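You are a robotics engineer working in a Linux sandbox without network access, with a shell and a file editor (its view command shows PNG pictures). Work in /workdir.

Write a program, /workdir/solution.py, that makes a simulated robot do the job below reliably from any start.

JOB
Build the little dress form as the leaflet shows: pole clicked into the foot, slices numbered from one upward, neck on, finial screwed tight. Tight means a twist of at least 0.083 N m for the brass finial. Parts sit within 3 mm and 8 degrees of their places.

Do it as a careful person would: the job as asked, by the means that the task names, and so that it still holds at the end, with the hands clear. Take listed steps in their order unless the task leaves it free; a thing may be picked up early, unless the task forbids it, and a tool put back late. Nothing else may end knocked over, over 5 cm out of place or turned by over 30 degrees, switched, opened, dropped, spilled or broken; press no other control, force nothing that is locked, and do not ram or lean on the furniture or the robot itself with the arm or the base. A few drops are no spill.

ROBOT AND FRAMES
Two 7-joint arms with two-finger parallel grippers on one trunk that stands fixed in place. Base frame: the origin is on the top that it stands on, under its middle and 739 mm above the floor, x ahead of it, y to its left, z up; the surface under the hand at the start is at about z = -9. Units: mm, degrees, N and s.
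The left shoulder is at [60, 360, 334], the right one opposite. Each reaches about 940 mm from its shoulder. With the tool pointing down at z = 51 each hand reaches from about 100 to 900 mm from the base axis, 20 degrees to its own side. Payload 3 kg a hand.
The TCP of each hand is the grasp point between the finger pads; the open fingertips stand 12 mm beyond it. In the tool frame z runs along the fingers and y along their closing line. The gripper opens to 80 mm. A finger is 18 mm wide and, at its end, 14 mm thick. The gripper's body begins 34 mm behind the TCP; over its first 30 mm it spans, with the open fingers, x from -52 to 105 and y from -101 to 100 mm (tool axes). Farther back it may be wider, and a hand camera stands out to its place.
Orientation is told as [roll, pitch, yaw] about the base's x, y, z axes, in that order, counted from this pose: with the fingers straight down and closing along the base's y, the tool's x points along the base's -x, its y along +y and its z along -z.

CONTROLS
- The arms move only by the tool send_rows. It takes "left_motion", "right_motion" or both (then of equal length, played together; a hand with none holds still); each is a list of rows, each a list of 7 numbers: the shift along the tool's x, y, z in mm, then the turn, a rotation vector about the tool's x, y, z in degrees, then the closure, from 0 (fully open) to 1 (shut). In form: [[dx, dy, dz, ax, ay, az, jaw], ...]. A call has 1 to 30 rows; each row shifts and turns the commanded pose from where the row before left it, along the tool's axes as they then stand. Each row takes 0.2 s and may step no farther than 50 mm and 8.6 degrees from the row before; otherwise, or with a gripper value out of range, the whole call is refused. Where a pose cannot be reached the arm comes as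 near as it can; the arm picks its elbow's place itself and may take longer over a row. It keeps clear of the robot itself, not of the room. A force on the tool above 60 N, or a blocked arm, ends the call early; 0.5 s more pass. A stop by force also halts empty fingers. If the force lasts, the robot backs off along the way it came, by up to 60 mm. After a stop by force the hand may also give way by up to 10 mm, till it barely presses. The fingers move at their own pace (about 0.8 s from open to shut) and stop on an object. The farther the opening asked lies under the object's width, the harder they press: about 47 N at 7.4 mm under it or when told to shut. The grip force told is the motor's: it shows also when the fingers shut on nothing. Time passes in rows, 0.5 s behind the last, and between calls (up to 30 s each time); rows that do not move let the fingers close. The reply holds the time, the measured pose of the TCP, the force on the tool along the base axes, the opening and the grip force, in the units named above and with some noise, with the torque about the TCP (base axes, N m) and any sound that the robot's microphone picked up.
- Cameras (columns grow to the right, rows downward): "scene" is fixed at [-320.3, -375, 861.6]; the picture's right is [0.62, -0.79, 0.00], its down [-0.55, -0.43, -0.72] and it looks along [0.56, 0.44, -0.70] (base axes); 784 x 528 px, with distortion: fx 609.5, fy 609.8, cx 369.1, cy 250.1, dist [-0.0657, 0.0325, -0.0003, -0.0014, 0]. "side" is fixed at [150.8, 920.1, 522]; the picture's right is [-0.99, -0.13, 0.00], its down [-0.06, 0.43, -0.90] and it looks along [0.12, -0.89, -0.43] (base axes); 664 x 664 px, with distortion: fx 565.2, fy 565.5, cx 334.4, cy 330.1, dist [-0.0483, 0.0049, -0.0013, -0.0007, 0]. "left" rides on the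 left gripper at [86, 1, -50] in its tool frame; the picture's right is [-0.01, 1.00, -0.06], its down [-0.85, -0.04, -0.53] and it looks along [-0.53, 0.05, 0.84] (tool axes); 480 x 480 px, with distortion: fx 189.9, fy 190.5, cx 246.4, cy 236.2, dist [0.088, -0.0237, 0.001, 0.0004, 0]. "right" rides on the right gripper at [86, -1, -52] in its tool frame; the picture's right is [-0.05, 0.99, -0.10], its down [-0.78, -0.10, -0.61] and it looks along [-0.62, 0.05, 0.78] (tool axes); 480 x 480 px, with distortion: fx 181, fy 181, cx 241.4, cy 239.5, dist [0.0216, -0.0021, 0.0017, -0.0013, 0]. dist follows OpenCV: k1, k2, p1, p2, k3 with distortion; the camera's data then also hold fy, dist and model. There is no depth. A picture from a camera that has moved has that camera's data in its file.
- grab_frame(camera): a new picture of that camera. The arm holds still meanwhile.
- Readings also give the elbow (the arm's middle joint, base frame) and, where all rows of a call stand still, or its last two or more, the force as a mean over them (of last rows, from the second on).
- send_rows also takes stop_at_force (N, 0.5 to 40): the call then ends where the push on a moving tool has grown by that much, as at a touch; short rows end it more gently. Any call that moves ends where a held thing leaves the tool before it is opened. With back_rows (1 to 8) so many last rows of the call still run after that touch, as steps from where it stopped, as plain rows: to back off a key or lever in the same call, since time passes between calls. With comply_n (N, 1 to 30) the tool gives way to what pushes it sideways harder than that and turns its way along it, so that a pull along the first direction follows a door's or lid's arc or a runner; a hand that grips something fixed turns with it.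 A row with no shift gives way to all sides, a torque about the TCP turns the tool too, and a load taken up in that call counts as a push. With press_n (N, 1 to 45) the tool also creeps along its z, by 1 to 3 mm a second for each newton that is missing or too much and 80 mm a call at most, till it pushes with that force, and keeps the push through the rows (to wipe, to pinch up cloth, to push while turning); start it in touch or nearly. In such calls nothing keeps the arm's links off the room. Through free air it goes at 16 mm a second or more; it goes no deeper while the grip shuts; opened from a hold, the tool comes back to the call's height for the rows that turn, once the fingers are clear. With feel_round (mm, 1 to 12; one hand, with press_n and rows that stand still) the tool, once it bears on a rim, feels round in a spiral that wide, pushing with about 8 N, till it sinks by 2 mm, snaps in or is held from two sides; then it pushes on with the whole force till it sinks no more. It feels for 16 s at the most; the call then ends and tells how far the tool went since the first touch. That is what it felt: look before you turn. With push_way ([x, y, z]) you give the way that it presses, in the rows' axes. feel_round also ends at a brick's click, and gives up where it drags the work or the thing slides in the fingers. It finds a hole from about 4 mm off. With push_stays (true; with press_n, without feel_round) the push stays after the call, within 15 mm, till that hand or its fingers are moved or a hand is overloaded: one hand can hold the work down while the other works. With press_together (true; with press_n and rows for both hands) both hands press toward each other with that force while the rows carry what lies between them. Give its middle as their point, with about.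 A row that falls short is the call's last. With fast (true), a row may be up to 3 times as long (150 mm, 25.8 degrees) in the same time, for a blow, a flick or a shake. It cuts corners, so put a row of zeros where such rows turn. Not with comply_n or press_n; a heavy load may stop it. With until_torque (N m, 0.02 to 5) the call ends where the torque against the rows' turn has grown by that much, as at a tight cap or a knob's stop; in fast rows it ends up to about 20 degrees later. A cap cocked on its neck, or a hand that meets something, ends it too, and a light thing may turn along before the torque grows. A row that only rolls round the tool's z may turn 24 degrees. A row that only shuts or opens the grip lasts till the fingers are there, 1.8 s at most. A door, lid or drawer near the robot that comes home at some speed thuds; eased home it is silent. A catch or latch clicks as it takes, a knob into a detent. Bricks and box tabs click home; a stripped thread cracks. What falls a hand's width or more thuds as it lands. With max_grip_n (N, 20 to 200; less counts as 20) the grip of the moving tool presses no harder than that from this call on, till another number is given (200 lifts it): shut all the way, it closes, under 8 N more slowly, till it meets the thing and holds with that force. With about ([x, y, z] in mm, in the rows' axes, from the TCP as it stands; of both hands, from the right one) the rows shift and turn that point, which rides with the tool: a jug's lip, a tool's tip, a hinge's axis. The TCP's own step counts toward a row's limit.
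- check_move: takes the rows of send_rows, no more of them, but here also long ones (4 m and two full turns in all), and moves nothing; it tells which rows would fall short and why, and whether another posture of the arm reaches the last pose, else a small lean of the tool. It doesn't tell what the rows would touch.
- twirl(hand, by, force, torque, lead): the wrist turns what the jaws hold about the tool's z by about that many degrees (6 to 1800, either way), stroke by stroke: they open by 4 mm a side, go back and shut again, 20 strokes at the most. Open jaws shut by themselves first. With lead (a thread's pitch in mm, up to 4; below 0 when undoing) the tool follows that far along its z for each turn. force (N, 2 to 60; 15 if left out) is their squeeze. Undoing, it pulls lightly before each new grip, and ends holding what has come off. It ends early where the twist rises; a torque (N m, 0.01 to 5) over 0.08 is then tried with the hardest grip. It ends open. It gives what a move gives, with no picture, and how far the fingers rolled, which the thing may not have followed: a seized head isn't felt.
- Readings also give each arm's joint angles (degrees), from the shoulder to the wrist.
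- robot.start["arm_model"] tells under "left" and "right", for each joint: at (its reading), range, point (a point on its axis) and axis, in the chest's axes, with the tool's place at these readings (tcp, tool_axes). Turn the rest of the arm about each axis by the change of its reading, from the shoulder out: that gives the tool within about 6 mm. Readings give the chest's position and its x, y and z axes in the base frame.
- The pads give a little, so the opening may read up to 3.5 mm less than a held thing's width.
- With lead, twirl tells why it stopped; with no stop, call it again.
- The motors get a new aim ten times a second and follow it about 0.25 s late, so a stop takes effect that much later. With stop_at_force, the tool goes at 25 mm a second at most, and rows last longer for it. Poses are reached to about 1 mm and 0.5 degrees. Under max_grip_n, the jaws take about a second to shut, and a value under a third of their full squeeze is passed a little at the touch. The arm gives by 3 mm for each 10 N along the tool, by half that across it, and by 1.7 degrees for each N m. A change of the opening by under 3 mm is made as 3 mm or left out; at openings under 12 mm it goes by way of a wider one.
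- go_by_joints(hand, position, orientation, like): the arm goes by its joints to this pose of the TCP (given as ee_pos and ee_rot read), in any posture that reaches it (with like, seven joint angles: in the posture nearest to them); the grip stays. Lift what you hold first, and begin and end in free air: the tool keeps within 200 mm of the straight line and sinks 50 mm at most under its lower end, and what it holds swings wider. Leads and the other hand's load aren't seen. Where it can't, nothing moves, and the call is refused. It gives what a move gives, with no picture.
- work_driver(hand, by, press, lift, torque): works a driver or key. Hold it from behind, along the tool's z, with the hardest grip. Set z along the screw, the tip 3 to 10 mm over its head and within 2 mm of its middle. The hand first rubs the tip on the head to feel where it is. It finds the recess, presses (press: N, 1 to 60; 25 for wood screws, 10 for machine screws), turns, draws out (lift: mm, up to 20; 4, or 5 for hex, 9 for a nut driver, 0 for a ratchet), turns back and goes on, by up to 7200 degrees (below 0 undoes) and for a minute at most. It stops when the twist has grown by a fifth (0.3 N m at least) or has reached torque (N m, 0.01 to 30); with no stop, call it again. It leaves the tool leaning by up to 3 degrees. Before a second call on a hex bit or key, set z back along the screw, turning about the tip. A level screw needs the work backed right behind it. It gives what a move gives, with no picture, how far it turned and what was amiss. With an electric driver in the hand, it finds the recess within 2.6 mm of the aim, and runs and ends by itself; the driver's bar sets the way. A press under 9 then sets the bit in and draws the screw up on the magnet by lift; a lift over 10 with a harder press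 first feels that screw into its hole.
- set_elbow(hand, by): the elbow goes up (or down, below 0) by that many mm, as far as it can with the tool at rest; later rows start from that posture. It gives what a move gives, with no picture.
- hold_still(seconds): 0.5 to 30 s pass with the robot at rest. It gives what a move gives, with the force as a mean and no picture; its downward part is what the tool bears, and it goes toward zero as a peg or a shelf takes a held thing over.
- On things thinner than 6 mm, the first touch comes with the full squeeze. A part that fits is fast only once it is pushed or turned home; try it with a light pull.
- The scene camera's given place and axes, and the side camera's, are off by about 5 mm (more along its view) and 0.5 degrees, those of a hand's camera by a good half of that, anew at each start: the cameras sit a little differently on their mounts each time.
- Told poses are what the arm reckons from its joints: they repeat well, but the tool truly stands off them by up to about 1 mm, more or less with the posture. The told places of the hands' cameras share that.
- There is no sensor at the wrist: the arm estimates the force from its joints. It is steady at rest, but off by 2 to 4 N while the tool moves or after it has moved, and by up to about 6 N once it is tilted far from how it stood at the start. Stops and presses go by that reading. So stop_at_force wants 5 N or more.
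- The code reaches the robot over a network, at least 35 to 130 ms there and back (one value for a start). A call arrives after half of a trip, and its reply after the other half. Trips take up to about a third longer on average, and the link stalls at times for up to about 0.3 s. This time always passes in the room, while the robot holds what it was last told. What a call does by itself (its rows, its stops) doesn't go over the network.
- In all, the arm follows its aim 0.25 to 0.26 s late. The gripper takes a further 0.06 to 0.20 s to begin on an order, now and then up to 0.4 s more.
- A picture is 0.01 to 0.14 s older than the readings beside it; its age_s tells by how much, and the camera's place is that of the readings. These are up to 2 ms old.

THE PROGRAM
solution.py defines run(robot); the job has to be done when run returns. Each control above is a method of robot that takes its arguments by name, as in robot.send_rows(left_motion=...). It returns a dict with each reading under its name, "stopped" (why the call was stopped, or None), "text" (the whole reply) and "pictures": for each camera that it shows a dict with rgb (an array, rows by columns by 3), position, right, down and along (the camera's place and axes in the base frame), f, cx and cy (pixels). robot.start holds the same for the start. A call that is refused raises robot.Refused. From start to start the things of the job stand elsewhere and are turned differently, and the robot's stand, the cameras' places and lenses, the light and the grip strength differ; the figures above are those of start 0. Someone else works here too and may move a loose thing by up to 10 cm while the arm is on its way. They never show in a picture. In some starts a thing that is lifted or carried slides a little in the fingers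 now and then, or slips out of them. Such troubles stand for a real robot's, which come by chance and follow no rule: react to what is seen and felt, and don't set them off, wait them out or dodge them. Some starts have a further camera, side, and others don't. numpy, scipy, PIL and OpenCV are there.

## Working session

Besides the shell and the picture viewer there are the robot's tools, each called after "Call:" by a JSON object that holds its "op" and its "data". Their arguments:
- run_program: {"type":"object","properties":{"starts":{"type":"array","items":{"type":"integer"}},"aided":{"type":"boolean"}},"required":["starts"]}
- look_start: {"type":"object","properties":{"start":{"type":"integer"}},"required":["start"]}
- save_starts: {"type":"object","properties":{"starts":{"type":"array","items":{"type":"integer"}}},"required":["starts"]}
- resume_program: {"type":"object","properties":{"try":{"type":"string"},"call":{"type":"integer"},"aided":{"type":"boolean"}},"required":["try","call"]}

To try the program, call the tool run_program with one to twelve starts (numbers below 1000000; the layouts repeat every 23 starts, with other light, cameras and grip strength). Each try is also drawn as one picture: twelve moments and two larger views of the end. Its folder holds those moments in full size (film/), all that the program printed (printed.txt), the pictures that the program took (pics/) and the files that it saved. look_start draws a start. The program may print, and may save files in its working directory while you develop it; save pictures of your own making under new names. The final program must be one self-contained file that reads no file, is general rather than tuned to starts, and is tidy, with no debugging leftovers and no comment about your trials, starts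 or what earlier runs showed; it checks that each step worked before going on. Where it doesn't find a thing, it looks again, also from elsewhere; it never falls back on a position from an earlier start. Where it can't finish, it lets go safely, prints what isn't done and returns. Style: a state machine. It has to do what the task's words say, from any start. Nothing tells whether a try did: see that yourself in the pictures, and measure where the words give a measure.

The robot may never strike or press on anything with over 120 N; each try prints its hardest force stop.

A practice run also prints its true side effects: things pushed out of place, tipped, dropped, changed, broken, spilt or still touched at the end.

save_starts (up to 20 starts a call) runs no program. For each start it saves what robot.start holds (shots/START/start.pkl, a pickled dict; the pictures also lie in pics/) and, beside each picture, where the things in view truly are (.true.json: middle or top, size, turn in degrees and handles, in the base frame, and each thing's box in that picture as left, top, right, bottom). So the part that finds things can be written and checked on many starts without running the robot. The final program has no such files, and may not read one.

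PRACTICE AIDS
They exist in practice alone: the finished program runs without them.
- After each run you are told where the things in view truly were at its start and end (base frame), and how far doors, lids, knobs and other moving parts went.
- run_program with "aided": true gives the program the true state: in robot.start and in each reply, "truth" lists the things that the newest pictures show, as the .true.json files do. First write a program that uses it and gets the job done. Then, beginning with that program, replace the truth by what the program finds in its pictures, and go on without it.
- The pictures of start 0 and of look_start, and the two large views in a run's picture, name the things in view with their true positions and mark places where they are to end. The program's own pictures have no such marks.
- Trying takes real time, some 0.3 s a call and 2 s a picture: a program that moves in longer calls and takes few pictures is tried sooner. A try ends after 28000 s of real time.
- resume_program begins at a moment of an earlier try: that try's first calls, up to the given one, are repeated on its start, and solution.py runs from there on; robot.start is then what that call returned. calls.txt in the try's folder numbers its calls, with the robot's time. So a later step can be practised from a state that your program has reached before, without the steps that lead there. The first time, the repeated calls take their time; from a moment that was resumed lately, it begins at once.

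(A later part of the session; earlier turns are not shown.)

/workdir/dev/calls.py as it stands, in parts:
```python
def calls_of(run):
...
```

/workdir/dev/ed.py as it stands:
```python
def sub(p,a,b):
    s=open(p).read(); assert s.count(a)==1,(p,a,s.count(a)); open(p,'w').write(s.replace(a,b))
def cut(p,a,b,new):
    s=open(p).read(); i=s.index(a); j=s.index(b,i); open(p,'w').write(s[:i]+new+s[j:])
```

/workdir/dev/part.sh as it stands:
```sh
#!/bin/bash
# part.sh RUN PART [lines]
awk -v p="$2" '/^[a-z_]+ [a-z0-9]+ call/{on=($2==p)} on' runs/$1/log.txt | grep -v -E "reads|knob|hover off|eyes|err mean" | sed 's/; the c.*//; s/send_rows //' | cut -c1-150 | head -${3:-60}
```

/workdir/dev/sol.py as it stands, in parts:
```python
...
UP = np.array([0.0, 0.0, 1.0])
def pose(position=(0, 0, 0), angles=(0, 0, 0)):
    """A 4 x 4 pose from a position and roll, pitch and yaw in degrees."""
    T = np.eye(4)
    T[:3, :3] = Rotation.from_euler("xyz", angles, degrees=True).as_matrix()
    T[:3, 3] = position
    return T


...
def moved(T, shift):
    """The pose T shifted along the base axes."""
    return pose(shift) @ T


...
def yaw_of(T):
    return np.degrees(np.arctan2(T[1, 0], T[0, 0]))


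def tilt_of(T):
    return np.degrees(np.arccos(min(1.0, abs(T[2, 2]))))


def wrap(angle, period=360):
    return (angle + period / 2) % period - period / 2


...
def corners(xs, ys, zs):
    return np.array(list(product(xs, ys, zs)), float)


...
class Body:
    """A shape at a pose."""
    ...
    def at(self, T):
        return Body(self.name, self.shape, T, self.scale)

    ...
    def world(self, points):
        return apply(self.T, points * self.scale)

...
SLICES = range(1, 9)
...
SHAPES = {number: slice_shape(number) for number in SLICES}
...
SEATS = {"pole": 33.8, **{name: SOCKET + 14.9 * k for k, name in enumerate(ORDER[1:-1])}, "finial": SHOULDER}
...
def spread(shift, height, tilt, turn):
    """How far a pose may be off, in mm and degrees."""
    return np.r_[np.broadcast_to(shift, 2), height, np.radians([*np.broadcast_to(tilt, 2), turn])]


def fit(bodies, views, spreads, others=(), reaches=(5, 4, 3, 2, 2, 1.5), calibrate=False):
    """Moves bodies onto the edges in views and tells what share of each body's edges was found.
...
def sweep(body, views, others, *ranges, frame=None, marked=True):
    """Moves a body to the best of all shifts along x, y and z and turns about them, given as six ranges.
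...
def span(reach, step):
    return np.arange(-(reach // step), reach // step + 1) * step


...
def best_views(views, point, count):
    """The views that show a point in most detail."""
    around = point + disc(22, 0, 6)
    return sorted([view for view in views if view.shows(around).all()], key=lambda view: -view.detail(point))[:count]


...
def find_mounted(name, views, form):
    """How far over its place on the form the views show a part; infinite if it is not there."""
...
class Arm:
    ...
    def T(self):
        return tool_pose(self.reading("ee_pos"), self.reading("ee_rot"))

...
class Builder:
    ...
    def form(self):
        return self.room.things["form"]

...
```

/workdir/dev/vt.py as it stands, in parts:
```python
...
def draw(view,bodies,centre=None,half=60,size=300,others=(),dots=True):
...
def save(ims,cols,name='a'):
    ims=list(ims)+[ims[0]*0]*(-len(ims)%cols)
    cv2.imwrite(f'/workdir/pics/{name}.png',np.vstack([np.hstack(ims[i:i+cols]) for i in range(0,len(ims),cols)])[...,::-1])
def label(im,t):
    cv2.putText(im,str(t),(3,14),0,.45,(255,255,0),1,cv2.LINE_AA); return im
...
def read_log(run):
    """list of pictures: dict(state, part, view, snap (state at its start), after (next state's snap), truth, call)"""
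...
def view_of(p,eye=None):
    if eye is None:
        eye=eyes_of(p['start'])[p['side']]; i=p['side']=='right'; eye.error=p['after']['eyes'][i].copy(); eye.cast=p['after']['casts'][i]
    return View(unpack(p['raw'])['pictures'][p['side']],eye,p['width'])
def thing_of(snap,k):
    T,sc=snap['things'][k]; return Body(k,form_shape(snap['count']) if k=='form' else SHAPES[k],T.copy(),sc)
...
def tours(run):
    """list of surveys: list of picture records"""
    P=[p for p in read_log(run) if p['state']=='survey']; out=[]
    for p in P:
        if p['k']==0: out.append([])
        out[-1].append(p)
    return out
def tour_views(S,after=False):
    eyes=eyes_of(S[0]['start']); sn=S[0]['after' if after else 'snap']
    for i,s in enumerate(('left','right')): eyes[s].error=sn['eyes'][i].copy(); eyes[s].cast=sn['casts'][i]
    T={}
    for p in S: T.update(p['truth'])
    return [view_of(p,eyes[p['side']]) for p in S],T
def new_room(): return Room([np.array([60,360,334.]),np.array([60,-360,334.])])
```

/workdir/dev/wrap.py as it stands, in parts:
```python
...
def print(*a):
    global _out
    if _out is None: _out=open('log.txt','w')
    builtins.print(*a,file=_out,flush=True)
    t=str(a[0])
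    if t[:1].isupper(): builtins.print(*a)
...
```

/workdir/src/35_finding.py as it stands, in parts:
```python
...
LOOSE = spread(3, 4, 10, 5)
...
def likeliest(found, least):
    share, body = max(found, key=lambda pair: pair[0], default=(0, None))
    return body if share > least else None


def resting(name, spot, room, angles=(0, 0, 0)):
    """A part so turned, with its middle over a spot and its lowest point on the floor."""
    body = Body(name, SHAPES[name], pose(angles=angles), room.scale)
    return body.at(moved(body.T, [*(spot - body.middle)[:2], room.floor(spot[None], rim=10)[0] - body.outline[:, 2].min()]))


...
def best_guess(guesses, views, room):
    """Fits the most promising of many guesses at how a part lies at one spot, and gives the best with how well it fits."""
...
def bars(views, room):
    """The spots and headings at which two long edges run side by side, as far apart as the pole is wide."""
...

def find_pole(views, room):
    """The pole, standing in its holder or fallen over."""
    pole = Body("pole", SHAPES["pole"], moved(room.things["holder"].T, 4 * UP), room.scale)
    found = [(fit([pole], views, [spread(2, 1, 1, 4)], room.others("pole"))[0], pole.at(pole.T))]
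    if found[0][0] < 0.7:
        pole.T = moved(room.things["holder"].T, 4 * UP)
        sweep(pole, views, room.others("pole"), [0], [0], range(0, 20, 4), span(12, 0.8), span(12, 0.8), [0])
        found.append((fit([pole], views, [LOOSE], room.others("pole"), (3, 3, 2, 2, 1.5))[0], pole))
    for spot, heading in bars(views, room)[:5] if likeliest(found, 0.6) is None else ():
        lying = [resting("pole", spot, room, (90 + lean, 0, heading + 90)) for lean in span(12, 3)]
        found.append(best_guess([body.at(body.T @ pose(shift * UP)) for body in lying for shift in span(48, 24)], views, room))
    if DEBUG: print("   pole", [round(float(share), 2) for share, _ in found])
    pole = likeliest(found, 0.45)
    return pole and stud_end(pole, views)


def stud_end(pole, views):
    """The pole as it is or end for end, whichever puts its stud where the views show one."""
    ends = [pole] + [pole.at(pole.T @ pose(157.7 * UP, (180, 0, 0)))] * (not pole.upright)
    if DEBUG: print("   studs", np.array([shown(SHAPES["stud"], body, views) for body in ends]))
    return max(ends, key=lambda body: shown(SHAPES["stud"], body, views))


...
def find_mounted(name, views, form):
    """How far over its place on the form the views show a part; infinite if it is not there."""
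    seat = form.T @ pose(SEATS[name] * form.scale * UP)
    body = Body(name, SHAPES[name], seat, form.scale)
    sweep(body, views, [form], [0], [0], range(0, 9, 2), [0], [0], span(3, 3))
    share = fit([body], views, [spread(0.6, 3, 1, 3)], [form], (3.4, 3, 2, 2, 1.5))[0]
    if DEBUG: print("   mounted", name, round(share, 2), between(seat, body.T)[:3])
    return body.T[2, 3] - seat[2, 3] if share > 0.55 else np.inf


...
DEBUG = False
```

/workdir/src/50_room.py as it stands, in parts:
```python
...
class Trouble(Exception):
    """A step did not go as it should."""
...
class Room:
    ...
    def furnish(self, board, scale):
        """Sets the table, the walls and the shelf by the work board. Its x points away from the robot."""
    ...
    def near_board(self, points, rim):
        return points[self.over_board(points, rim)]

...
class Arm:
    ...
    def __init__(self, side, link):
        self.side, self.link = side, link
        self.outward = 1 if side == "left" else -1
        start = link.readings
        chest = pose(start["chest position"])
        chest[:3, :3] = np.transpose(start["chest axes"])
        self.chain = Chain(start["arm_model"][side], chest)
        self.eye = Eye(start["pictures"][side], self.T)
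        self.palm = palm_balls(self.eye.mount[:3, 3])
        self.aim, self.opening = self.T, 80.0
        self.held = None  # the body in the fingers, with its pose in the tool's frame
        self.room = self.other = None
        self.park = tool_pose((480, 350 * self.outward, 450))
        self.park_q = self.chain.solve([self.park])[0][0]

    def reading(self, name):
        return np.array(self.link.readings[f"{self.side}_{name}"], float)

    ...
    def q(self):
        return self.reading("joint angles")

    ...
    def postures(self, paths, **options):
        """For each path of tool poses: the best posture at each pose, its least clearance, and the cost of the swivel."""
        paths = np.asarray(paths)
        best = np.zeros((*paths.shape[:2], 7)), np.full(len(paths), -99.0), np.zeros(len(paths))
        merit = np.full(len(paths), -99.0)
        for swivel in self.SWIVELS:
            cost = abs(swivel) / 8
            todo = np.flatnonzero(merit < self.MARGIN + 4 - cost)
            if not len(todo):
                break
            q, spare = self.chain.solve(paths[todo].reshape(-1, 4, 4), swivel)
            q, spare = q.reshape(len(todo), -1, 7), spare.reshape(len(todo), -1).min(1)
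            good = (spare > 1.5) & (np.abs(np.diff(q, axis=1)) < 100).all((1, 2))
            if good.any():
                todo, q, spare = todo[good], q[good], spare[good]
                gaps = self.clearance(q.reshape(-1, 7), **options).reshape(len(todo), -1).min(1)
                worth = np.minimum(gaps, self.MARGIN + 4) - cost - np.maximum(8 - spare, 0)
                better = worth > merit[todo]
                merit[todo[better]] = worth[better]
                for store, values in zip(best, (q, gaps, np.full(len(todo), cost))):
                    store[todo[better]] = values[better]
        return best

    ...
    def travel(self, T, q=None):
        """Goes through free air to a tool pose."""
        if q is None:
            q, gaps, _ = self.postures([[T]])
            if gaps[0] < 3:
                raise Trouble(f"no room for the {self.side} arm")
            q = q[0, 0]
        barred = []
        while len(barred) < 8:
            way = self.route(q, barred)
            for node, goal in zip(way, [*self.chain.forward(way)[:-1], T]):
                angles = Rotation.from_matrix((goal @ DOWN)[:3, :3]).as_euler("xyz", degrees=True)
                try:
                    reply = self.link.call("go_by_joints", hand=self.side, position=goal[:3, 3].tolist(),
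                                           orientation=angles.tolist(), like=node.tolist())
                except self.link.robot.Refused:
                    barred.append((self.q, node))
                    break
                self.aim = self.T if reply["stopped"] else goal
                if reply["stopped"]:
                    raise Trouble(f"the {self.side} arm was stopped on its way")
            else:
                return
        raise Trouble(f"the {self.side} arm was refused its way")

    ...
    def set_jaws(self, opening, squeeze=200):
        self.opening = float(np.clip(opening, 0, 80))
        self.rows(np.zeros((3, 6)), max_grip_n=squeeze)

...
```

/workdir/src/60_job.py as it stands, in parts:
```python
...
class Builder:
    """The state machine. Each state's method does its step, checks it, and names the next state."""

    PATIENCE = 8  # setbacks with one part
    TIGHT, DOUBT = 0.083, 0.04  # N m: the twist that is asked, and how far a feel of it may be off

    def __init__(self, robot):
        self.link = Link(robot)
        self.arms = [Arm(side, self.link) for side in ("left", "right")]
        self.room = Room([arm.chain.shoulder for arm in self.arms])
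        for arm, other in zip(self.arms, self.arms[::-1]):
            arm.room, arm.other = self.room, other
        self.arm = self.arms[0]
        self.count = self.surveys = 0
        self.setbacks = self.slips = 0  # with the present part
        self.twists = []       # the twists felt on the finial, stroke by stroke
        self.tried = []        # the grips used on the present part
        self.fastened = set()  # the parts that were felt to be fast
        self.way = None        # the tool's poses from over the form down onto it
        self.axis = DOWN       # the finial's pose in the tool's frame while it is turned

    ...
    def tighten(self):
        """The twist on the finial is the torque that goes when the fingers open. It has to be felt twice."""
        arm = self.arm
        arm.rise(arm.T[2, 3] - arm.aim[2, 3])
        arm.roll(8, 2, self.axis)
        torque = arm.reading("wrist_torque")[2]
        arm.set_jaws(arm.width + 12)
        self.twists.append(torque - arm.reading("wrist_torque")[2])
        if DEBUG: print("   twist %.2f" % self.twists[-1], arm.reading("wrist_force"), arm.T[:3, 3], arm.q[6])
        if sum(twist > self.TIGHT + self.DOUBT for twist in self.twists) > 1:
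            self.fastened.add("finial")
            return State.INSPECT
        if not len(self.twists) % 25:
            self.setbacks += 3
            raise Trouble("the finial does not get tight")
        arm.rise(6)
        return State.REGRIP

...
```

```bash
cd /workdir && ./py <<'E'
for run in ('037_start6','037_start8','038_start13'):
    C=calls_of(run); n=0; last=None
    for i,(name,kw,r,st) in enumerate(C):
        if i==0: continue
        if not isinstance(r,str):
            if name!='grab_frame': last=r
            continue
        s=kw['hand']; n+=1
        if n<7: print(run,i,s,'from',last[s+'_ee_pos'],last[s+'_ee_rot'],np.array(last[s+'_joint angles']).round(),'\n      to',np.array(kw['position']).round(),np.array(kw['orientation']).round(),np.array(kw['like']).round(),r[:60], 'other',last[('left' if s=='right' else 'right')+'_ee_pos'])
E
dev/part.sh 037_start8 5 70
```

```text
037_start6 602 left from [388.5, 124.2, 181.9] [-0.1, 0.0, -21.6] [ 36.  -9.  -0. 155.   0.  34.  14.] 
      to [388. 124.  72.] [ -0. -18. -21.] [ 45.  15.   0. 162.  30. -15.  -6.] it found no way there; nothing moved other [480.2, -349.9, 450.2]
037_start6 604 left from [373.7, 86.8, 231.7] [-0.1, -0.1, -21.6] [ 38. -14.   3. 150.   1.  43.  19.] 
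      to [388. 124.  72.] [ -0. -18. -21.] [ 45.  15.   0. 162.  30. -15.  -6.] it found no way there; nothing moved other [480.0, -350.0, 450.1]
037_start6 606 left from [363.8, 60.6, 231.9] [-0.1, -0.1, -21.6] [ 43. -12.   2. 149.   0.  43.  22.] 
      to [388. 124.  72.] [ -0. -18. -21.] [ 45.  15.   0. 162.  30. -15.  -6.] it found no way there; nothing moved other [480.1, -350.0, 450.2]
037_start6 608 left from [363.6, 61.1, 282.4] [-0.1, -0.1, -21.6] [ 43. -18.   2. 145.   1.  52.  22.] 
      to [388. 124.  72.] [ -0. -18. -21.] [ 45.  15.   0. 162.  30. -15.  -6.] it found no way there; nothing moved other [480.1, -350.0, 450.2]
037_start6 610 left from [362.9, 60.5, 332.7] [-0.1, -0.1, -21.6] [ 42. -21.   2. 141.   1.  60.  22.] 
      to [388. 124.  72.] [ -0. -18. -21.] [ 45.  15.   0. 162.  30. -15.  -6.] it found no way there; nothing moved other [480.1, -350.0, 450.2]
037_start6 612 left from [388.7, 124.2, 331.9] [0.0, -0.1, -21.6] [ 35. -25.   1. 144.   0.  60.  14.] 
      to [388. 124.  72.] [ -0. -18. -21.] [ 45.  15.   0. 162.  30. -15.  -6.] it found no way there; nothing moved other [480.2, -349.8, 450.2]
037_start8 197 left from [287.6, -49.0, 77.2] [0.3, -27.0, -134.5] [  53.   17.    4.  141.   60.   29. -132.] 
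      to [335.  98. 141.] [-17.  83.  18.] [ 17.  27.   0. 131.  53.  96.  15.] it found no way there; nothing moved other [479.6, -350.3, 449.9]
037_start8 199 left from [303.2, -34.3, 126.6] [0.2, -27.0, -134.4] [  52.    9.    2.  143.   52.   34. -125.] 
      to [333. 140.  91.] [-17.  83.  18.] [ 12.  34.   0. 130.  48.  94.  10.] it found no way there; nothing moved other [479.6, -350.2, 449.9]
037_start8 200 left from [303.2, -34.3, 126.6] [0.2, -27.0, -134.4] [  52.    9.    2.  143.   52.   34. -125.] 
      to [335.  98. 141.] [-17.  83.  18.] [ 17.  27.   0. 131.  53.  96.  15.] it found no way there; nothing moved other [479.6, -350.2, 449.9]
037_start8 202 left from [327.4, -12.1, 176.8] [0.2, -27.0, -134.5] [  49.    1.   -1.  144.   43.   42. -121.] 
      to [333. 140.  91.] [-17.  83.  18.] [ 12.  34.   0. 130.  48.  94.  10.] it found no way there; nothing moved other [479.6, -350.2, 449.9]
038_start13 191 left from [377.7, -342.6, 86.5] [-13.8, 26.2, 156.6] [  70.   56.    1.   71.  -38.   52. -106.] 
      to [ 379. -296.   84.] [-13.  27. -14.] [58. 58.  0. 66. 30. 70. 33.] it found no way there; nothing moved other [480.1, -349.1, 449.9]
fetch 5 call 369 pic 103 t 717.7
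   recognise 5 1.0
   load 1 0.88 [  0.96  -0.36 -13.73]
   held right [  0.96  -0.36 -13.73] [  0.4   9.1 179.8] w 46.2 tool [ 431.2 -163.9   78.7] [  0.2   9.1 178.2]
   ! 381 ['heard: thud']
Dropped 5
LINE_UP: dropped
recover 5 call 381 pic 105 t 734.3
survey 5 call 384 pic 105 t 738.6
   slice 1 [0.9  0.57 0.31]
   slice 5 [0.86 0.53 0.43]
   slice 7 [0.95 0.92 0.92]
   slice 8 [0.89 0.69 0.73]
   slice 2 [0.76 0.52 0.55]
   slice 6 [0.86 0.89 0.93]
   guess 5 [ 445.74 -192.83   10.84] [0.35, 0.9]
   guess neck [209.39 156.74  13.45] [0.35, 0.39]
   guess finial [206.06 158.08  14.8 ] [0.87, 0.56]
   guess neck [424.19 161.83  11.01] [0.88, 0.65]
fetch 5 call 407 pic 115 t 778.5
   recognise 5 0.94
   ! 415 ['stopped in row 3 (left hand): the held thing left the tool
   held left [10.6  -0.18 -9.14] [-179.9  -18.5  180. ] w 37.0 tool [ 435.4 -184.4   37.3] [ -0.4 -17.5 -42.5]
FETCH: slice 5 did not come up
recover 5 call 415 pic 116 t 812.8
   recognise 5 0.41
fetch 5 call 419 pic 117 t 817.3
FETCH: no hand can get at slice 5
recover 5 call 419 pic 117 t 817.3
   recognise 5 0.35
survey 5 call 423 pic 118 t 821.9
   slice 8 [0.89 0.67 0.53]
   slice 7 [0.95 0.92 0.88]
   slice 2 [0.78 0.55 0.48]
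   slice 6 [0.87 0.81 0.75]
   guess 5 [ 448.17 -196.05   10.86] [0.35, 0.92]
   guess neck [209.71 158.06  13.04] [0.33, 0.36]
   guess finial [206.32 157.87  15.1 ] [0.86, 0.53]
   guess neck [424.31 162.44   9.44] [0.83, 0.64]
fetch 5 call 446 pic 128 t 858.6
   recognise 5 0.93
   ! 454 ['stopped in row 3 (left hand): the held thing left the tool
   held left [10.65  0.54 -9.09] [-179.9   18.2    0.1] w 34.8 tool [ 438.5 -186.3   39.7] [ -0.4 -17.2 -45.1]
FETCH: slice 5 did not come up
recover 5 call 454 pic 129 t 895.3
   recognise 5 0.41
fetch 5 call 458 pic 130 t 899.7
FETCH: no hand can get at slice 5
recover 5 call 458 pic 130 t 899.7
   recognise 5 0.4
survey 5 call 462 pic 131 t 904.3
   slice 8 [0.89 0.6  0.57]
   slice 1 [0.9  0.51 0.31]
   slice 5 [0.85 0.53 0.44]
   slice 7 [0.95 0.95 0.98]
   slice 6 [0.87 0.81 0.72]
   guess 5 [ 449.4  -197.49   11.14] [0.34, 0.95]
   guess neck [209.62 156.63   8.99] [0.35, 0.4]
   guess finial [206.42 158.33  15.2 ] [0.88, 0.51]
   guess neck [424.26 161.85  11.14] [0.91, 0.7]
fetch 5 call 485 pic 141 t 943.6
   recognise 5 0.92
   ! 493 ['stopped in row 3 (left hand): the held thing left the tool
   held left [ 9.63  1.1  -9.08] [ 179.8  -18.3 -179.8] w 35.1 tool [ 440.2 -187.6   38.2] [ -0.4 -17.4 -44.9]
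FETCH: slice 5 did not come up
recover 5 call 493 pic 142 t 979.9
   recognise 5 0.37
survey 5 call 497 pic 143 t 984.4
   slice 1 [0.9  0.53 0.3 ]
   slice 5 [0.85 0.52 0.44]
```

```bash
cd /workdir && for d in runs/0[2-3]*; do [ -f $d/log.txt ] || continue; if grep -q Dropped $d/log.txt; then continue; fi; echo "$(basename $d) parts:$(grep -E '^inspect' $d/log.txt | awk '{print $2}' | sort -u | wc -l) $(grep -E '^[A-Z_]+:' $d/log.txt | grep -v INSPECT | cut -c1-60 | uniq | head -5 | tr '\n' '|')"; done; dev/part.sh 038_start18 7 40
```

```text
020_start0 parts:0 
021_start1 parts:11 FETCH: the fingers met something on the way to slice 8|
021_start2 parts:11 FETCH: slice 3 did not come up|FETCH: slice 8 did not come up|FETCH: the fingers missed slice 8|FETCH: slice 8 did not come up|FETCH: slice 8 is not where it was|
021_start4 parts:8 LOWER: the pole did not go onto the form|FETCH: slice 3 did not come up|FETCH: the fingers missed slice 4|FETCH: the fingers missed slice 8|
021_start5 parts:8 FETCH: the fingers missed slice 8|FETCH: slice 8 did not come up|FETCH: the fingers missed slice 8|FETCH: slice 8 did not come up|FETCH: the fingers missed slice 8|
022_start5 parts:0 
023_start4 parts:0 
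024_start4 parts:0 
025_start4 parts:0 
026_start2 parts:0 
027_start2 parts:0 
028_start2 parts:0 
029_start2 parts:0 
030_start19 parts:11 FETCH: slice 4 is not where it was|LOWER: slice 8 did not go onto the form|
030_start2 parts:11 
030_start4 parts:8 FETCH: slice 8 is not where it was|FETCH: slice 8 did not come up|
030_start5 parts:11 LINE_UP: the left arm was stopped on its way|
031_start4 parts:0 
032_start10 parts:11 
032_start11 parts:11 
032_start4 parts:11 FETCH: the fingers missed slice 1|LINE_UP: the right arm was stopped on its way|LOWER: slice 4 did not go onto the form|FETCH: the finial did not come up|
032_start7 parts:11 FETCH: the pole did not come up|FETCH: the pole is not where it was|
032_start8 parts:11 
032_start9 parts:11 LINE_UP: the right arm was stopped on its way|SET_DOWN: the right arm was stopped on its way|
033_start9 parts:0 
034_start9 parts:1 
036_start15 parts:0 
036_start16 parts:0 
036_start24 parts:0 
036_start41 parts:0 
038_start12 parts:11 
038_start13 parts:11 
038_start14 parts:11 FETCH: slice 8 did not come up|
038_start17 parts:11 
038_start18 parts:10 LOWER: slice 7 did not go onto the form|FETCH: the finial is not where it was|
038_start20 parts:11 
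fetch 7 call 167 pic 38 t 248.2
   recognise 7 0.81
   load 1 0.1 [ -3.58  -2.34 -22.01]
   load 2 0.28 [ -7.34  -3.76 -26.51]
   load 3 0.81 [ -9.95  -0.78 -25.51]
   held left [ -9.95  -0.78 -25.51] [   3.2   35.4 -172.4] w 52.0 tool [ 209.6 -285.8   73.6] [-0.5 35.8 70.5]
line_up 7 call 177 pic 40 t 264.0
   load 1 0.85 [-10.    -0.44 -25.53]
   form 0.88 tip 0.79 [0.08 0.   0.02]
   held left [-10.    -0.44 -25.53] [   1.9   35.6 -172.5] w 52.0 tool [341.2  35.1 241.2] [-3.  35.6 58.4]
lower 7 call 181 pic 41 t 270.8
   ! 183 ['stopped in row 16 (left hand): the force on the tool changed by as much as was asked; the ']
   lowered 36.3 [0. 0.] off [0.35 0.1 ]
LOWER: slice 7 did not go onto the form
recover 7 call 183 pic 41 t 275.2
survey 7 call 186 pic 41 t 279.1
   slice 6 [0.9  0.55 0.97]
   slice 8 [0.92 0.84 1.  ]
   guess 7 [  57.26 -124.79  -10.07] [0.17, 0.24]
   guess neck [304.83 330.56  11.17] [0.35, 0.36]
   guess finial [305.61 331.75  18.02] [0.78, 0.64]
   guess neck [389.99 321.21  11.59] [0.96, 0.71]
   mounted 7 0.94 [-0.13  0.13  0.3 ]
```

```bash
cd /workdir && ./py <<'E'
sol.DEBUG=True
ims=[]
for run,part in (('038_start12','neck'),('038_start13','finial'),('038_start20',3),('038_start20','neck'),('038_start14','neck'),('038_start12','pole'),('038_start12','finial'),('038_start20',8)):
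    p=[p for p in read_log(run) if p['state']=='inspect' and p['part']==part][0]
    v=view_of(p); form=thing_of(p['snap'],'form')
    find_mounted(part,[v],form)
    b=Body(part,SHAPES[part],form.T@pose(SEATS[part]*form.scale*UP),form.scale)
    ims.append(label(draw(v,[b],b.middle,60,300,others=[form]),f'{run} {part}'))
save(ims,4)
E
```

```text
   mounted neck 0.38 [-0.94 -0.06  2.92]
   mounted finial 0.55 [ 0.38 -0.43  0.24]
   mounted 3 0.62 [-0.46  0.1   4.43]
   mounted neck 0.51 [-0.14  0.17 -0.5 ]
   mounted neck 0.57 [0.49 0.27 0.91]
   mounted pole 0.57 [ 0.02  0.09 -1.47]
   mounted finial 0.59 [-0.17 -0.73  2.16]
   mounted 8 0.61 [0.26 0.56 0.45]
```

View /workdir/pics/a.png

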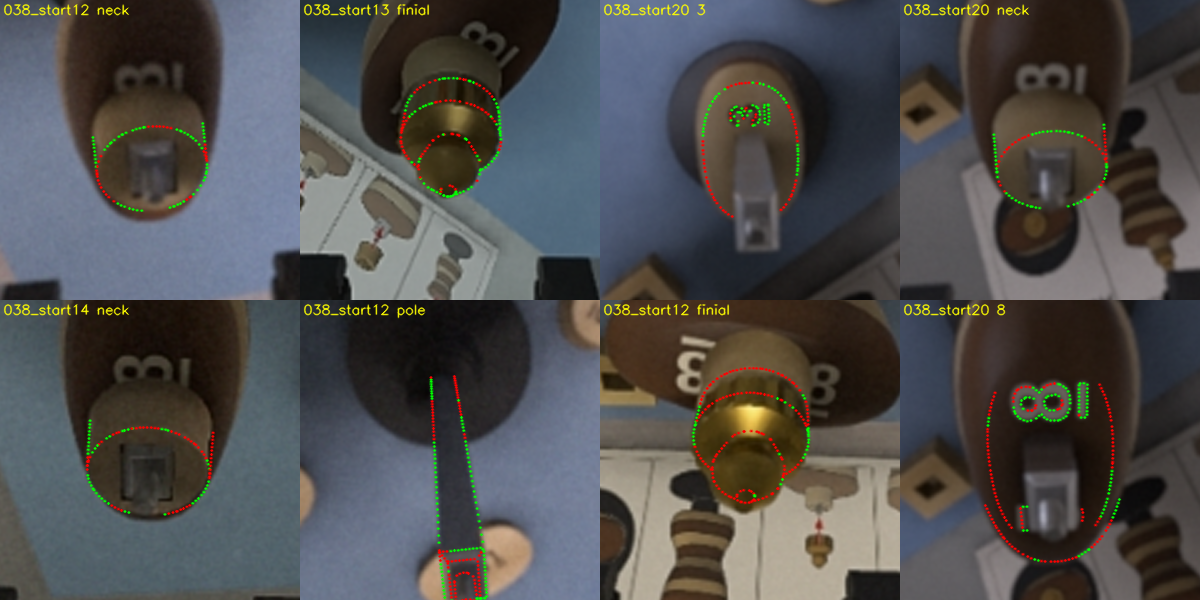

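```bash
cd /workdir && cat > dev/mounted.py <<'E'
import glob,collections
def fm(name,views,form,low):
    seat = form.T @ pose(SEATS[name] * form.scale * UP)
    body = Body(name, SHAPES[name], seat, form.scale); others=[form.at(moved(form.T,-low*UP))]
    sweep(body, views, others, [0], [0], range(0, 9, 2), [0], [0], span(3, 3))
    share = fit([body], views, [spread(0.6, 3, 1, 3)], others, (3.4, 3, 2, 2, 1.5))[0]
    return share, body.T[2,3]-seat[2,3]
R=collections.defaultdict(list)
for d in sorted(glob.glob('runs/038_*')+glob.glob('runs/032_*')+glob.glob('runs/037_*')+glob.glob('runs/035_*')):
    run=d[5:]
    try: L=read_log(run)
    except Exception: continue
    for p in L:
        if p['state']=='inspect':
            v=view_of(p); form=thing_of(p['snap'],'form'); R['pos',p['part'] if p['part'] not in SLICES else 'slice'].append([*fm(p['part'],[v],form,0),*fm(p['part'],[v],form,1)])
    for S in tours(run):
        sn=S[0]['after']
        if 'form' not in sn['things']: continue
        part=S[0]['part']; V,T=tour_views(S,True); sn=dict(sn,count=S[0]['snap']['count']); form=thing_of(sn,'form'); V=best_views(V,form.world(SEATS[part]*UP),5)
        R['sv pos' if S[0]['after']['count']>sn['count'] else 'sv neg',part if part not in SLICES else 'slice'].append([*fm(part,V,form,0),*fm(part,V,form,1)])
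for k,v in sorted(R.items()):
    v=np.array(v); print(k,len(v))
    for j in (0,2): print('    share',np.percentile(v[:,j],[0,10,50,90,100]),'dz',np.percentile(v[:,j+1],[0,50,90,100]))
E
./py < dev/mounted.py
```

```text
('pos', 'finial') 12
    share [0.55 0.59 0.7  0.77 0.79] dz [-2.22  0.07  1.05  2.16]
    share [0.55 0.59 0.7  0.77 0.79] dz [-2.18  0.07  1.05  2.16]
('pos', 'neck') 12
    share [0.38 0.42 0.66 0.87 0.96] dz [-1.39  0.86  2.76  2.92]
    share [0.36 0.57 0.68 0.85 0.9 ] dz [-1.17  0.08  1.95  3.01]
('pos', 'pole') 14
    share [0.57 0.64 0.72 0.79 0.82] dz [-1.47  0.43  1.92  3.13]
    share [0.57 0.64 0.72 0.79 0.81] dz [-1.51  0.43  1.94  3.  ]
('pos', 'slice') 107
    share [0.6  0.7  0.85 0.96 0.99] dz [-2.07  0.37  1.42  4.43]
    share [0.61 0.73 0.86 0.96 0.99] dz [-2.13  0.29  1.4   2.28]
('sv neg', 'finial') 1
    share [0.31 0.31 0.31 0.31 0.31] dz [-1.48 -1.48 -1.48 -1.48]
    share [0.33 0.33 0.33 0.33 0.33] dz [-1.77 -1.77 -1.77 -1.77]
('sv neg', 'neck') 1
    share [0.2 0.2 0.2 0.2 0.2] dz [-0.87 -0.87 -0.87 -0.87]
    share [0.16 0.16 0.16 0.16 0.16] dz [3.73 3.73 3.73 3.73]
('sv neg', 'pole') 46
    share [0.07 0.08 0.11 0.14 0.15] dz [-2.07  0.37  7.86  9.08]
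    share [0.08 0.08 0.11 0.14 0.16] dz [-2.3   0.28  7.67  9.12]
('sv neg', 'slice') 22
    share [0.07 0.14 0.17 0.3  0.31] dz [-5.41 -0.55  0.95  9.31]
    share [0.07 0.14 0.2  0.3  0.36] dz [-5.35 -0.57  0.69  9.32]
('sv pos', 'finial') 1
    share [0.75 0.75 0.75 0.75 0.75] dz [-0.44 -0.44 -0.44 -0.44]
    share [0.75 0.75 0.75 0.75 0.75] dz [-0.44 -0.44 -0.44 -0.44]
('sv pos', 'neck') 4
    share [0.69 0.7  0.76 0.88 0.91] dz [-0.58 -0.18  0.2   0.3 ]
    share [0.68 0.69 0.76 0.86 0.88] dz [-0.39 -0.1   0.24  0.32]
('sv pos', 'pole') 1
    share [0.82 0.82 0.82 0.82 0.82] dz [0.61 0.61 0.61 0.61]
    share [0.81 0.81 0.81 0.81 0.81] dz [0.61 0.61 0.61 0.61]
('sv pos', 'slice') 2
    share [0.76 0.78 0.84 0.9  0.92] dz [0.4  0.42 0.43 0.44]
    share [0.76 0.78 0.84 0.9  0.91] dz [0.39 0.41 0.43 0.44]
```

```bash
cd /workdir && cat dev/ed.py && python3 - <<'E'
exec(open('dev/ed.py').read())
F='src/35_finding.py'; R='src/50_room.py'; G='src/55_grips.py'; J='src/60_job.py'
sub(F,'''    body = Body(name, SHAPES[name], seat, form.scale)
    sweep(body, views, [form], [0], [0], range(0, 9, 2), [0], [0], span(3, 3))
    share = fit([body], views, [spread(0.6, 3, 1, 3)], [form], (3.4, 3, 2, 2, 1.5))[0]
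''','''    body, under = Body(name, SHAPES[name], seat, form.scale), [form.at(moved(form.T, -UP))]
    sweep(body, views, under, [0], [0], range(0, 9, 2), [0], [0], span(3, 3))
    share = fit([body], views, [spread(0.6, 3, 1, 3)], under, (3.4, 3, 2, 2, 1.5))[0]
''')
sub(F,'if share > 0.55 else np.inf','if share > 0.5 else np.inf')

# refused postures
sub(R,'''        self.room = self.other = None
''','''        self.room = self.other = None
        self.refused = []  # postures to which the robot has found no way
''')
sub(R,'''            good = (spare > 1.5) & (np.abs(np.diff(q, axis=1)) < 100).all((1, 2))
''','''            good = (spare > 1.5) & (np.abs(np.diff(q, axis=1)) < 100).all((1, 2))
            for refused in self.refused:
                good &= (np.abs(q - refused)[..., 1:6].max(2) > 10).all(1)
''')
sub(R,'''        raise Trouble(f"the {self.side} arm was refused its way")''','''        self.refused.append(q)
        raise Trouble(f"the {self.side} arm was refused its way")''')

# twist
sub(J,'''    TIGHT, DOUBT = 0.083, 0.04  # N m: the twist that is asked, and how far a feel of it may be off
''','''    TIGHT = 0.083  # N m
    DOUBT, CROSSTALK = 0.03, 0.06  # how far a feel of the twist may be off, in N m and in N m for each N of sideways push
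''')
sub(J,'''It has to be felt twice."""''','''It has to be felt twice running."""''')
sub(J,'''        torque = arm.reading("wrist_torque")[2]
        arm.set_jaws(arm.width + 12)
        self.twists.append(torque - arm.reading("wrist_torque")[2])
        if DEBUG: print("   twist %.2f" % self.twists[-1], arm.reading("wrist_force"), arm.T[:3, 3], arm.q[6])
        if sum(twist > self.TIGHT + self.DOUBT for twist in self.twists) > 1:
''','''        force, torque = arm.reading("wrist_force"), arm.reading("wrist_torque")
        arm.set_jaws(arm.width + 12)
        doubt = self.DOUBT + self.CROSSTALK * norm((force - arm.reading("wrist_force"))[:2])
        self.twists.append((torque - arm.reading("wrist_torque"))[2] - doubt)
        if DEBUG: print("   twist %.2f/%.2f" % (self.twists[-1] + doubt, doubt), arm.reading("wrist_force"), arm.T[:3, 3], arm.q[6])
        if len(self.twists) > 1 and min(self.twists[-2:]) > self.TIGHT:
''')
sub(J,"self.twists = []       # the twists felt on the finial, stroke by stroke","self.twists = []       # the least twist that the finial can have had, stroke by stroke")
E
./py <<'E'
import glob
X=[]
for d in sorted(glob.glob('runs/038_*')):
    C=calls_of(d[5:])
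    for i in range(1,len(C)-2):
        if C[i][3][0]=='tighten' and C[i-1][3][1] is not C[i][3][1]:
            s=C[i][3][1]['arm']; g=lambda k,n:np.array(C[k][2][s+'_'+n])
            X.append((int(d.split('start')[1]),g(i+1,'wrist_torque')[2]-g(i+2,'wrist_torque')[2],norm((g(i+1,'wrist_force')-g(i+2,'wrist_force'))[:2]),norm((g(i+1,'wrist_torque')-g(i+2,'wrist_torque'))[:2]),wrap(g(i+1,'ee_rot')[2]-g(i+2,'ee_rot')[2])))
X=np.array(X); print(X[np.abs(X[:,1])>0.035])
E
```

```text
def sub(p,a,b):
    s=open(p).read(); assert s.count(a)==1,(p,a,s.count(a)); open(p,'w').write(s.replace(a,b))
def cut(p,a,b,new):
    s=open(p).read(); i=s.index(a); j=s.index(b,i); open(p,'w').write(s[:i]+new+s[j:])
[[12.    0.34  2.94  0.14  0.6 ]
 [12.    0.37  0.41  0.01  0.6 ]
 [13.    0.58  0.32  0.05  1.  ]
 [13.    0.66  3.05  0.08  1.  ]
 [14.    0.04  0.73  0.08  0.  ]
 [14.    0.16  1.9   0.17  0.  ]
 [14.    0.16  0.2   0.05  0.5 ]
 [17.   -0.11  1.68  0.08  0.  ]
 [17.    0.26  1.36  0.15  1.1 ]
 [17.    0.27  0.28  0.04  0.6 ]
 [18.    0.07  3.    0.09  0.  ]
 [18.    0.08  0.32  0.03  0.  ]
 [18.    0.22  0.42  0.06  0.5 ]
 [18.    0.29  0.42  0.04  0.5 ]
 [20.    0.15  3.4   0.09  0.  ]
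 [20.    0.11  3.22  0.27 -0.5 ]
 [20.    0.18  0.32  0.03  0.6 ]]
```

```bash
cd /workdir && cat dev/fallen.py && python3 - <<'E'
exec(open('dev/ed.py').read())
F='src/35_finding.py'; R='src/50_room.py'; G='src/55_grips.py'; J='src/60_job.py'
cut(F,'def find_pole(','def stud_end(','''def posts(views, room):
    """The spots around the holder at which the pole seems to stand on its end, the likeliest first."""
    tiles = room.things["holder"].world(corners(span(180, 60), span(180, 60), [0]))
    guesses = [resting("pole", spot, room, (0, 0, yaw)) for spot in room.near_board(tiles, 40) for yaw in (0, 60, 120)]
    guesses.sort(key=lambda body: -sweep(body, best_views(views, body.middle, 5), [], span(30, 3), span(30, 3), *[[0]] * 4,
                                         frame=pose(body.middle, (0, 0, yaw_of(room.board)))))
    return [body.middle for body in guesses]


def pole_guesses(views, room):
    """The pole upright or leaning in its holder, standing free, and fallen over, each with how well it fits."""
    home, others = Body("pole", SHAPES["pole"], moved(room.things["holder"].T, 4 * UP), room.scale), room.others("pole")
    pole = home.at(home.T)
    yield fit([pole], views, [spread(2, 1, 1, 4)], others)[0], pole
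    sweep(home, views, others, [0], [0], range(0, 20, 4), span(12, 0.8), span(12, 0.8), [0])
    yield fit([home], views, [LOOSE], others, (3, 3, 2, 2, 1.5))[0], home
    for spot in posts(views, room)[:3]:
        yield best_guess([resting("pole", spot, room, (0, 0, yaw)) for yaw in range(0, 180, 15)], views, room)
    for spot, heading in bars(views, room)[:5]:
        lying = [resting("pole", spot, room, (90 + lean, 0, heading + 90)) for lean in span(12, 3)]
        yield best_guess([body.at(body.T @ pose(shift * UP)) for body in lying for shift in span(48, 24)], views, room)


def find_pole(views, room):
    found = []
    for share, pole in pole_guesses(views, room):
        found.append((share - 0.1 * (not pole.upright), pole))
        if found[-1][0] > 0.68:
            break
    if DEBUG: print("   pole", [round(float(share), 2) for share, _ in found])
    pole = likeliest(found, 0.5)
    return pole and stud_end(pole, views)


''')
E
cat > dev/poles.py <<'E'
sol.DEBUG=True
for a in sys.argv[1:]:
    run,k=a.split(':'); S=tours(run)[int(k)]; V,T=tour_views(S,True); sn=S[0]['after']
    room=new_room(); room.furnish(sn['board'],sn['scale'])
    room.things={k:thing_of(sn,k) for k in sn['things'] if k!='pole' and not isinstance(k,tuple)}
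    t=time.process_time(); p=find_pole(V,room)
    print(a,'cpu %.0f'%(time.process_time()-t),p and (p.middle,round(tilt_of(p.T)),round(yaw_of(p.T))),'true',[T['pole'][k] for k in ('centre','tilt','yaw')] if 'pole' in T else None)
E
./py 037_start0:1 037_start0:3 037_start15:1 037_start6:1 037_start8:1 035_start0:1 035_start3:1 035_start6:1 035_start8:1 038_start12:0 038_start13:0 038_start14:0 038_start17:0 038_start18:0 038_start20:0 < dev/poles.py
```

```text
sol.DEBUG=True
for run in sys.argv[1:]:
    TT=tours(run); V,T=tour_views(TT[0]); sn=TT[0][0]['after']
    for k,S in enumerate(TT[1:],1):
        S[0]['snap']=sn; V,T=tour_views(S); room=new_room(); room.furnish(sn['board'],sn['scale']); room.things['form']=thing_of(sn,'form')
        t=time.time(); take_stock(V,room,0); out=[]
        for n in ORDER:
            b=room.things.get(n)
            if n not in T: continue
            if b is None: out.append(f"{n}({T[n]['tilt']}) MISSING"); continue
            e=b.world(b.shape.height/2*UP)-T[n]['centre']; tl=np.degrees(np.arccos(b.T[2,2].clip(-1,1)))
            bad=norm(e)>3 or abs(tl-T[n]['tilt'])>5
            if bad or T[n]['tilt']>4: out.append(f"{n}({T[n]['tilt']}) "+(f'BAD e{norm(e):.0f} t{tl:.0f}' if bad else 'ok'))
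        print(run,k,'%.0fs'%(time.time()-t),out)
   guess pole [336.22 -83.01  81.43] [0.73, 0]
   pole [0.17, 0.38, 0.73]
   studs [0.57]
037_start0:1 cpu 7 (array([336.22, -83.07,  81.08]), 0, 80) true [[336.0, -83.0, 81.0], 0, 79.0]
   guess pole [336.38 -82.37  81.02] [0.77, 0]
   pole [0.16, 0.31, 0.77]
   studs [0.66]
037_start0:3 cpu 7 (array([336.38, -82.37,  80.51]), 0, 80) true [[336.0, -83.0, 81.0], 0, 79.0]
   guess pole [509.89  16.77  83.91] [0.3, 0]
   guess pole [528.99   9.4   68.6 ] [0.32, 0]
   guess pole [521.38  14.78  90.52] [0.34, 0]
   guess pole [ 21.98 262.78   8.61] [0, 0.48]
   guess pole [ 151.23 -335.11   -2.16] [0, 0.64]
   guess pole [152.43 345.52   0.83] [0, 0.63]
   guess pole [ 151.72 -335.15   -1.41] [0, 0.64]
   guess pole [503.08  91.43   3.89] [0, 0.46]
   pole [0.22, 0.26, 0.3, 0.32, 0.34, 0.38, 0.54, 0.53, 0.54, 0.36]
   studs [0.16 0.12]
037_start15:1 cpu 18 (array([ 151.23, -335.11,   -2.16]), 90, 180) true [[427.0, -109.0, 82.0], 0, 95.0]
   pole [0.74]
   studs [0.68]
037_start6:1 cpu 0 (array([ 373.07, -115.57,   83.78]), 0, 84) true [[373.0, -117.0, 84.0], 0, 82.0]
   guess pole [ 508.97 -107.8    77.17] [0.35, 0]
   guess pole [ 522.33 -218.13   73.74] [0.27, 0]
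   guess pole [ 509.6  -106.16   72.82] [0.37, 0]
   guess pole [ 305.87 -239.86    8.28] [0, 0.81]
   pole [0.11, 0.14, 0.35, 0.27, 0.37, 0.71]
   studs [0.58 0.34]
037_start8:1 cpu 11 (array([ 305.87, -239.86,    8.28]), 90, -92) true [[307.0, -239.0, 9.0], 90, -92.0]
   guess pole [313.41  39.95  74.34] [0.21, 0]
   guess pole [269.45 -89.99  80.42] [0.21, 0]
   guess pole [314.13  38.08  78.19] [0.22, 0]
   guess pole [215.26 -71.18   1.45] [0, 0.77]
   guess pole [ 165.72 -330.85   13.9 ] [0, 0.64]
   guess pole [ -2.64 266.92  -0.22] [0, 0.51]
   guess pole [151.62 342.59  -0.46] [0, 0.57]
   guess pole [  66.   -259.92    1.96] [0, 0.41]
   pole [0.14, 0.15, 0.21, 0.21, 0.22, 0.67, 0.54, 0.41, 0.47, 0.31]
   studs [0.71 0.21]
035_start0:1 cpu 19 (array([215.26, -71.18,   1.45]), 90, -170) true [[216.0, -71.0, 3.0], 90, 10.0]
   guess pole [548.72 116.78  73.77] [0.42, 0]
   guess pole [539.34  60.03  82.59] [0.35, 0]
   guess pole [540.04  98.86  76.31] [0.24, 0]
   guess pole [529.94 -21.94   5.33] [0, 0.7]
   guess pole [179.68 286.4    8.36] [0, 0.48]
   guess pole [  -1.11 -268.62    1.98] [0, 0.56]
   guess pole [479.36 331.87   7.42] [0, 0.43]
   guess pole [480.46 320.32  10.66] [0, 0.33]
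   pole [0.13, 0.17, 0.42, 0.35, 0.24, 0.6, 0.38, 0.46, 0.33, 0.23]
   studs [0.15 0.06]
035_start3:1 cpu 22 (array([529.94, -21.94,   5.33]), 89, -180) true [[530.0, -32.0, 2.0], 90, -179.0]
   guess pole [266.41  28.24  57.81] [0.25, 0]
   guess pole [266.41  28.24  57.81] [0.25, 0]
   guess pole [265.52  28.79  59.67] [0.22, 0]
   guess pole [159.84 337.61  -4.39] [0, 0.35]
   guess pole [ 289.02 -233.3     0.25] [0, 0.5]
   guess pole [ -10.84 -263.67    3.19] [0, 0.64]
   guess pole [ 167.11 -360.32    8.27] [0, 0.48]
   guess pole [ 10.83 267.81  -2.9 ] [0, 0.47]
   pole [0.14, 0.17, 0.25, 0.25, 0.22, 0.25, 0.4, 0.54, 0.38, 0.37]
   studs [0.29 0.  ]
035_start6:1 cpu 18 (array([ -10.84, -263.67,    3.19]), 90, 90) true [[293.0, -234.0, 2.0], 90, 85.0]
   guess pole [ 510.99 -107.76   76.27] [0.36, 0]
   guess pole [319.5  -56.5   85.47] [0.18, 0]
   guess pole [ 511.34 -106.04   72.96] [0.36, 0]
   guess pole [ 484.6  -109.14    2.86] [0, 0.49]
   guess pole [ 481.9  -148.36   11.12] [0, 0.55]
   guess pole [ 480.74 -254.9     1.77] [0, 0.57]
   guess pole [485.38 -85.32   2.08] [0, 0.45]
   guess pole [ 374.64 -244.5     9.98] [0, 0.83]
   pole [0.12, 0.12, 0.36, 0.18, 0.36, 0.39, 0.45, 0.47, 0.35, 0.73]
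   studs [0.17 0.44]
035_start8:1 cpu 21 (array([ 374.32, -251.91,    9.95]), 90, 178) true [[374.0, -255.0, 9.0], 90, 178.0]
   guess pole [ 399.93 -184.29   85.95] [0.68, 0]
   pole [0.66, 0.67, 0.68]
   studs [0.44]
038_start12:0 cpu 6 (array([ 399.93, -184.28,   86.21]), 0, 84) true None
   pole [0.76]
   studs [0.65]
038_start13:0 cpu 0 (array([392.42, -96.52,  97.02]), 0, 81) true None
   guess pole [537.17  22.22  85.  ] [0.26, 0]
   guess pole [537.17  22.22  85.  ] [0.26, 0]
   guess pole [528.9   88.23  90.83] [0.37, 0]
   guess pole [511.17 206.2    4.81] [0, 0.45]
   guess pole [504.76 127.17  12.22] [0, 0.42]
   guess pole [504.17 130.92  14.73] [0, 0.44]
   guess pole [499.26  29.44  16.15] [0, 0.4]
   guess pole [497.73 -19.14  13.65] [0, 0.41]
   pole [0.67, 0.67, 0.26, 0.26, 0.37, 0.35, 0.32, 0.34, 0.3, 0.31]
   studs [0.43]
038_start14:0 cpu 23 (array([445.26,  19.09,  95.54]), 0, 87) true None
   pole [0.74]
   studs [0.58]
038_start17:0 cpu 0 (array([ 422.56, -119.51,   86.85]), 0, 93) true None
   pole [0.75]
   studs [0.52]
038_start18:0 cpu 0 (array([ 396.54, -124.7 ,   94.03]), 0, 77) true None
   guess pole [512.87   3.2   71.66] [0.3, 0]
   guess pole [418.4  -92.46  89.55] [0.72, 0]
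   pole [0.67, 0.67, 0.3, 0.72]
   studs [0.59]
038_start20:0 cpu 9 (array([418.4 , -92.46,  89.49]), 0, 81) true None
```

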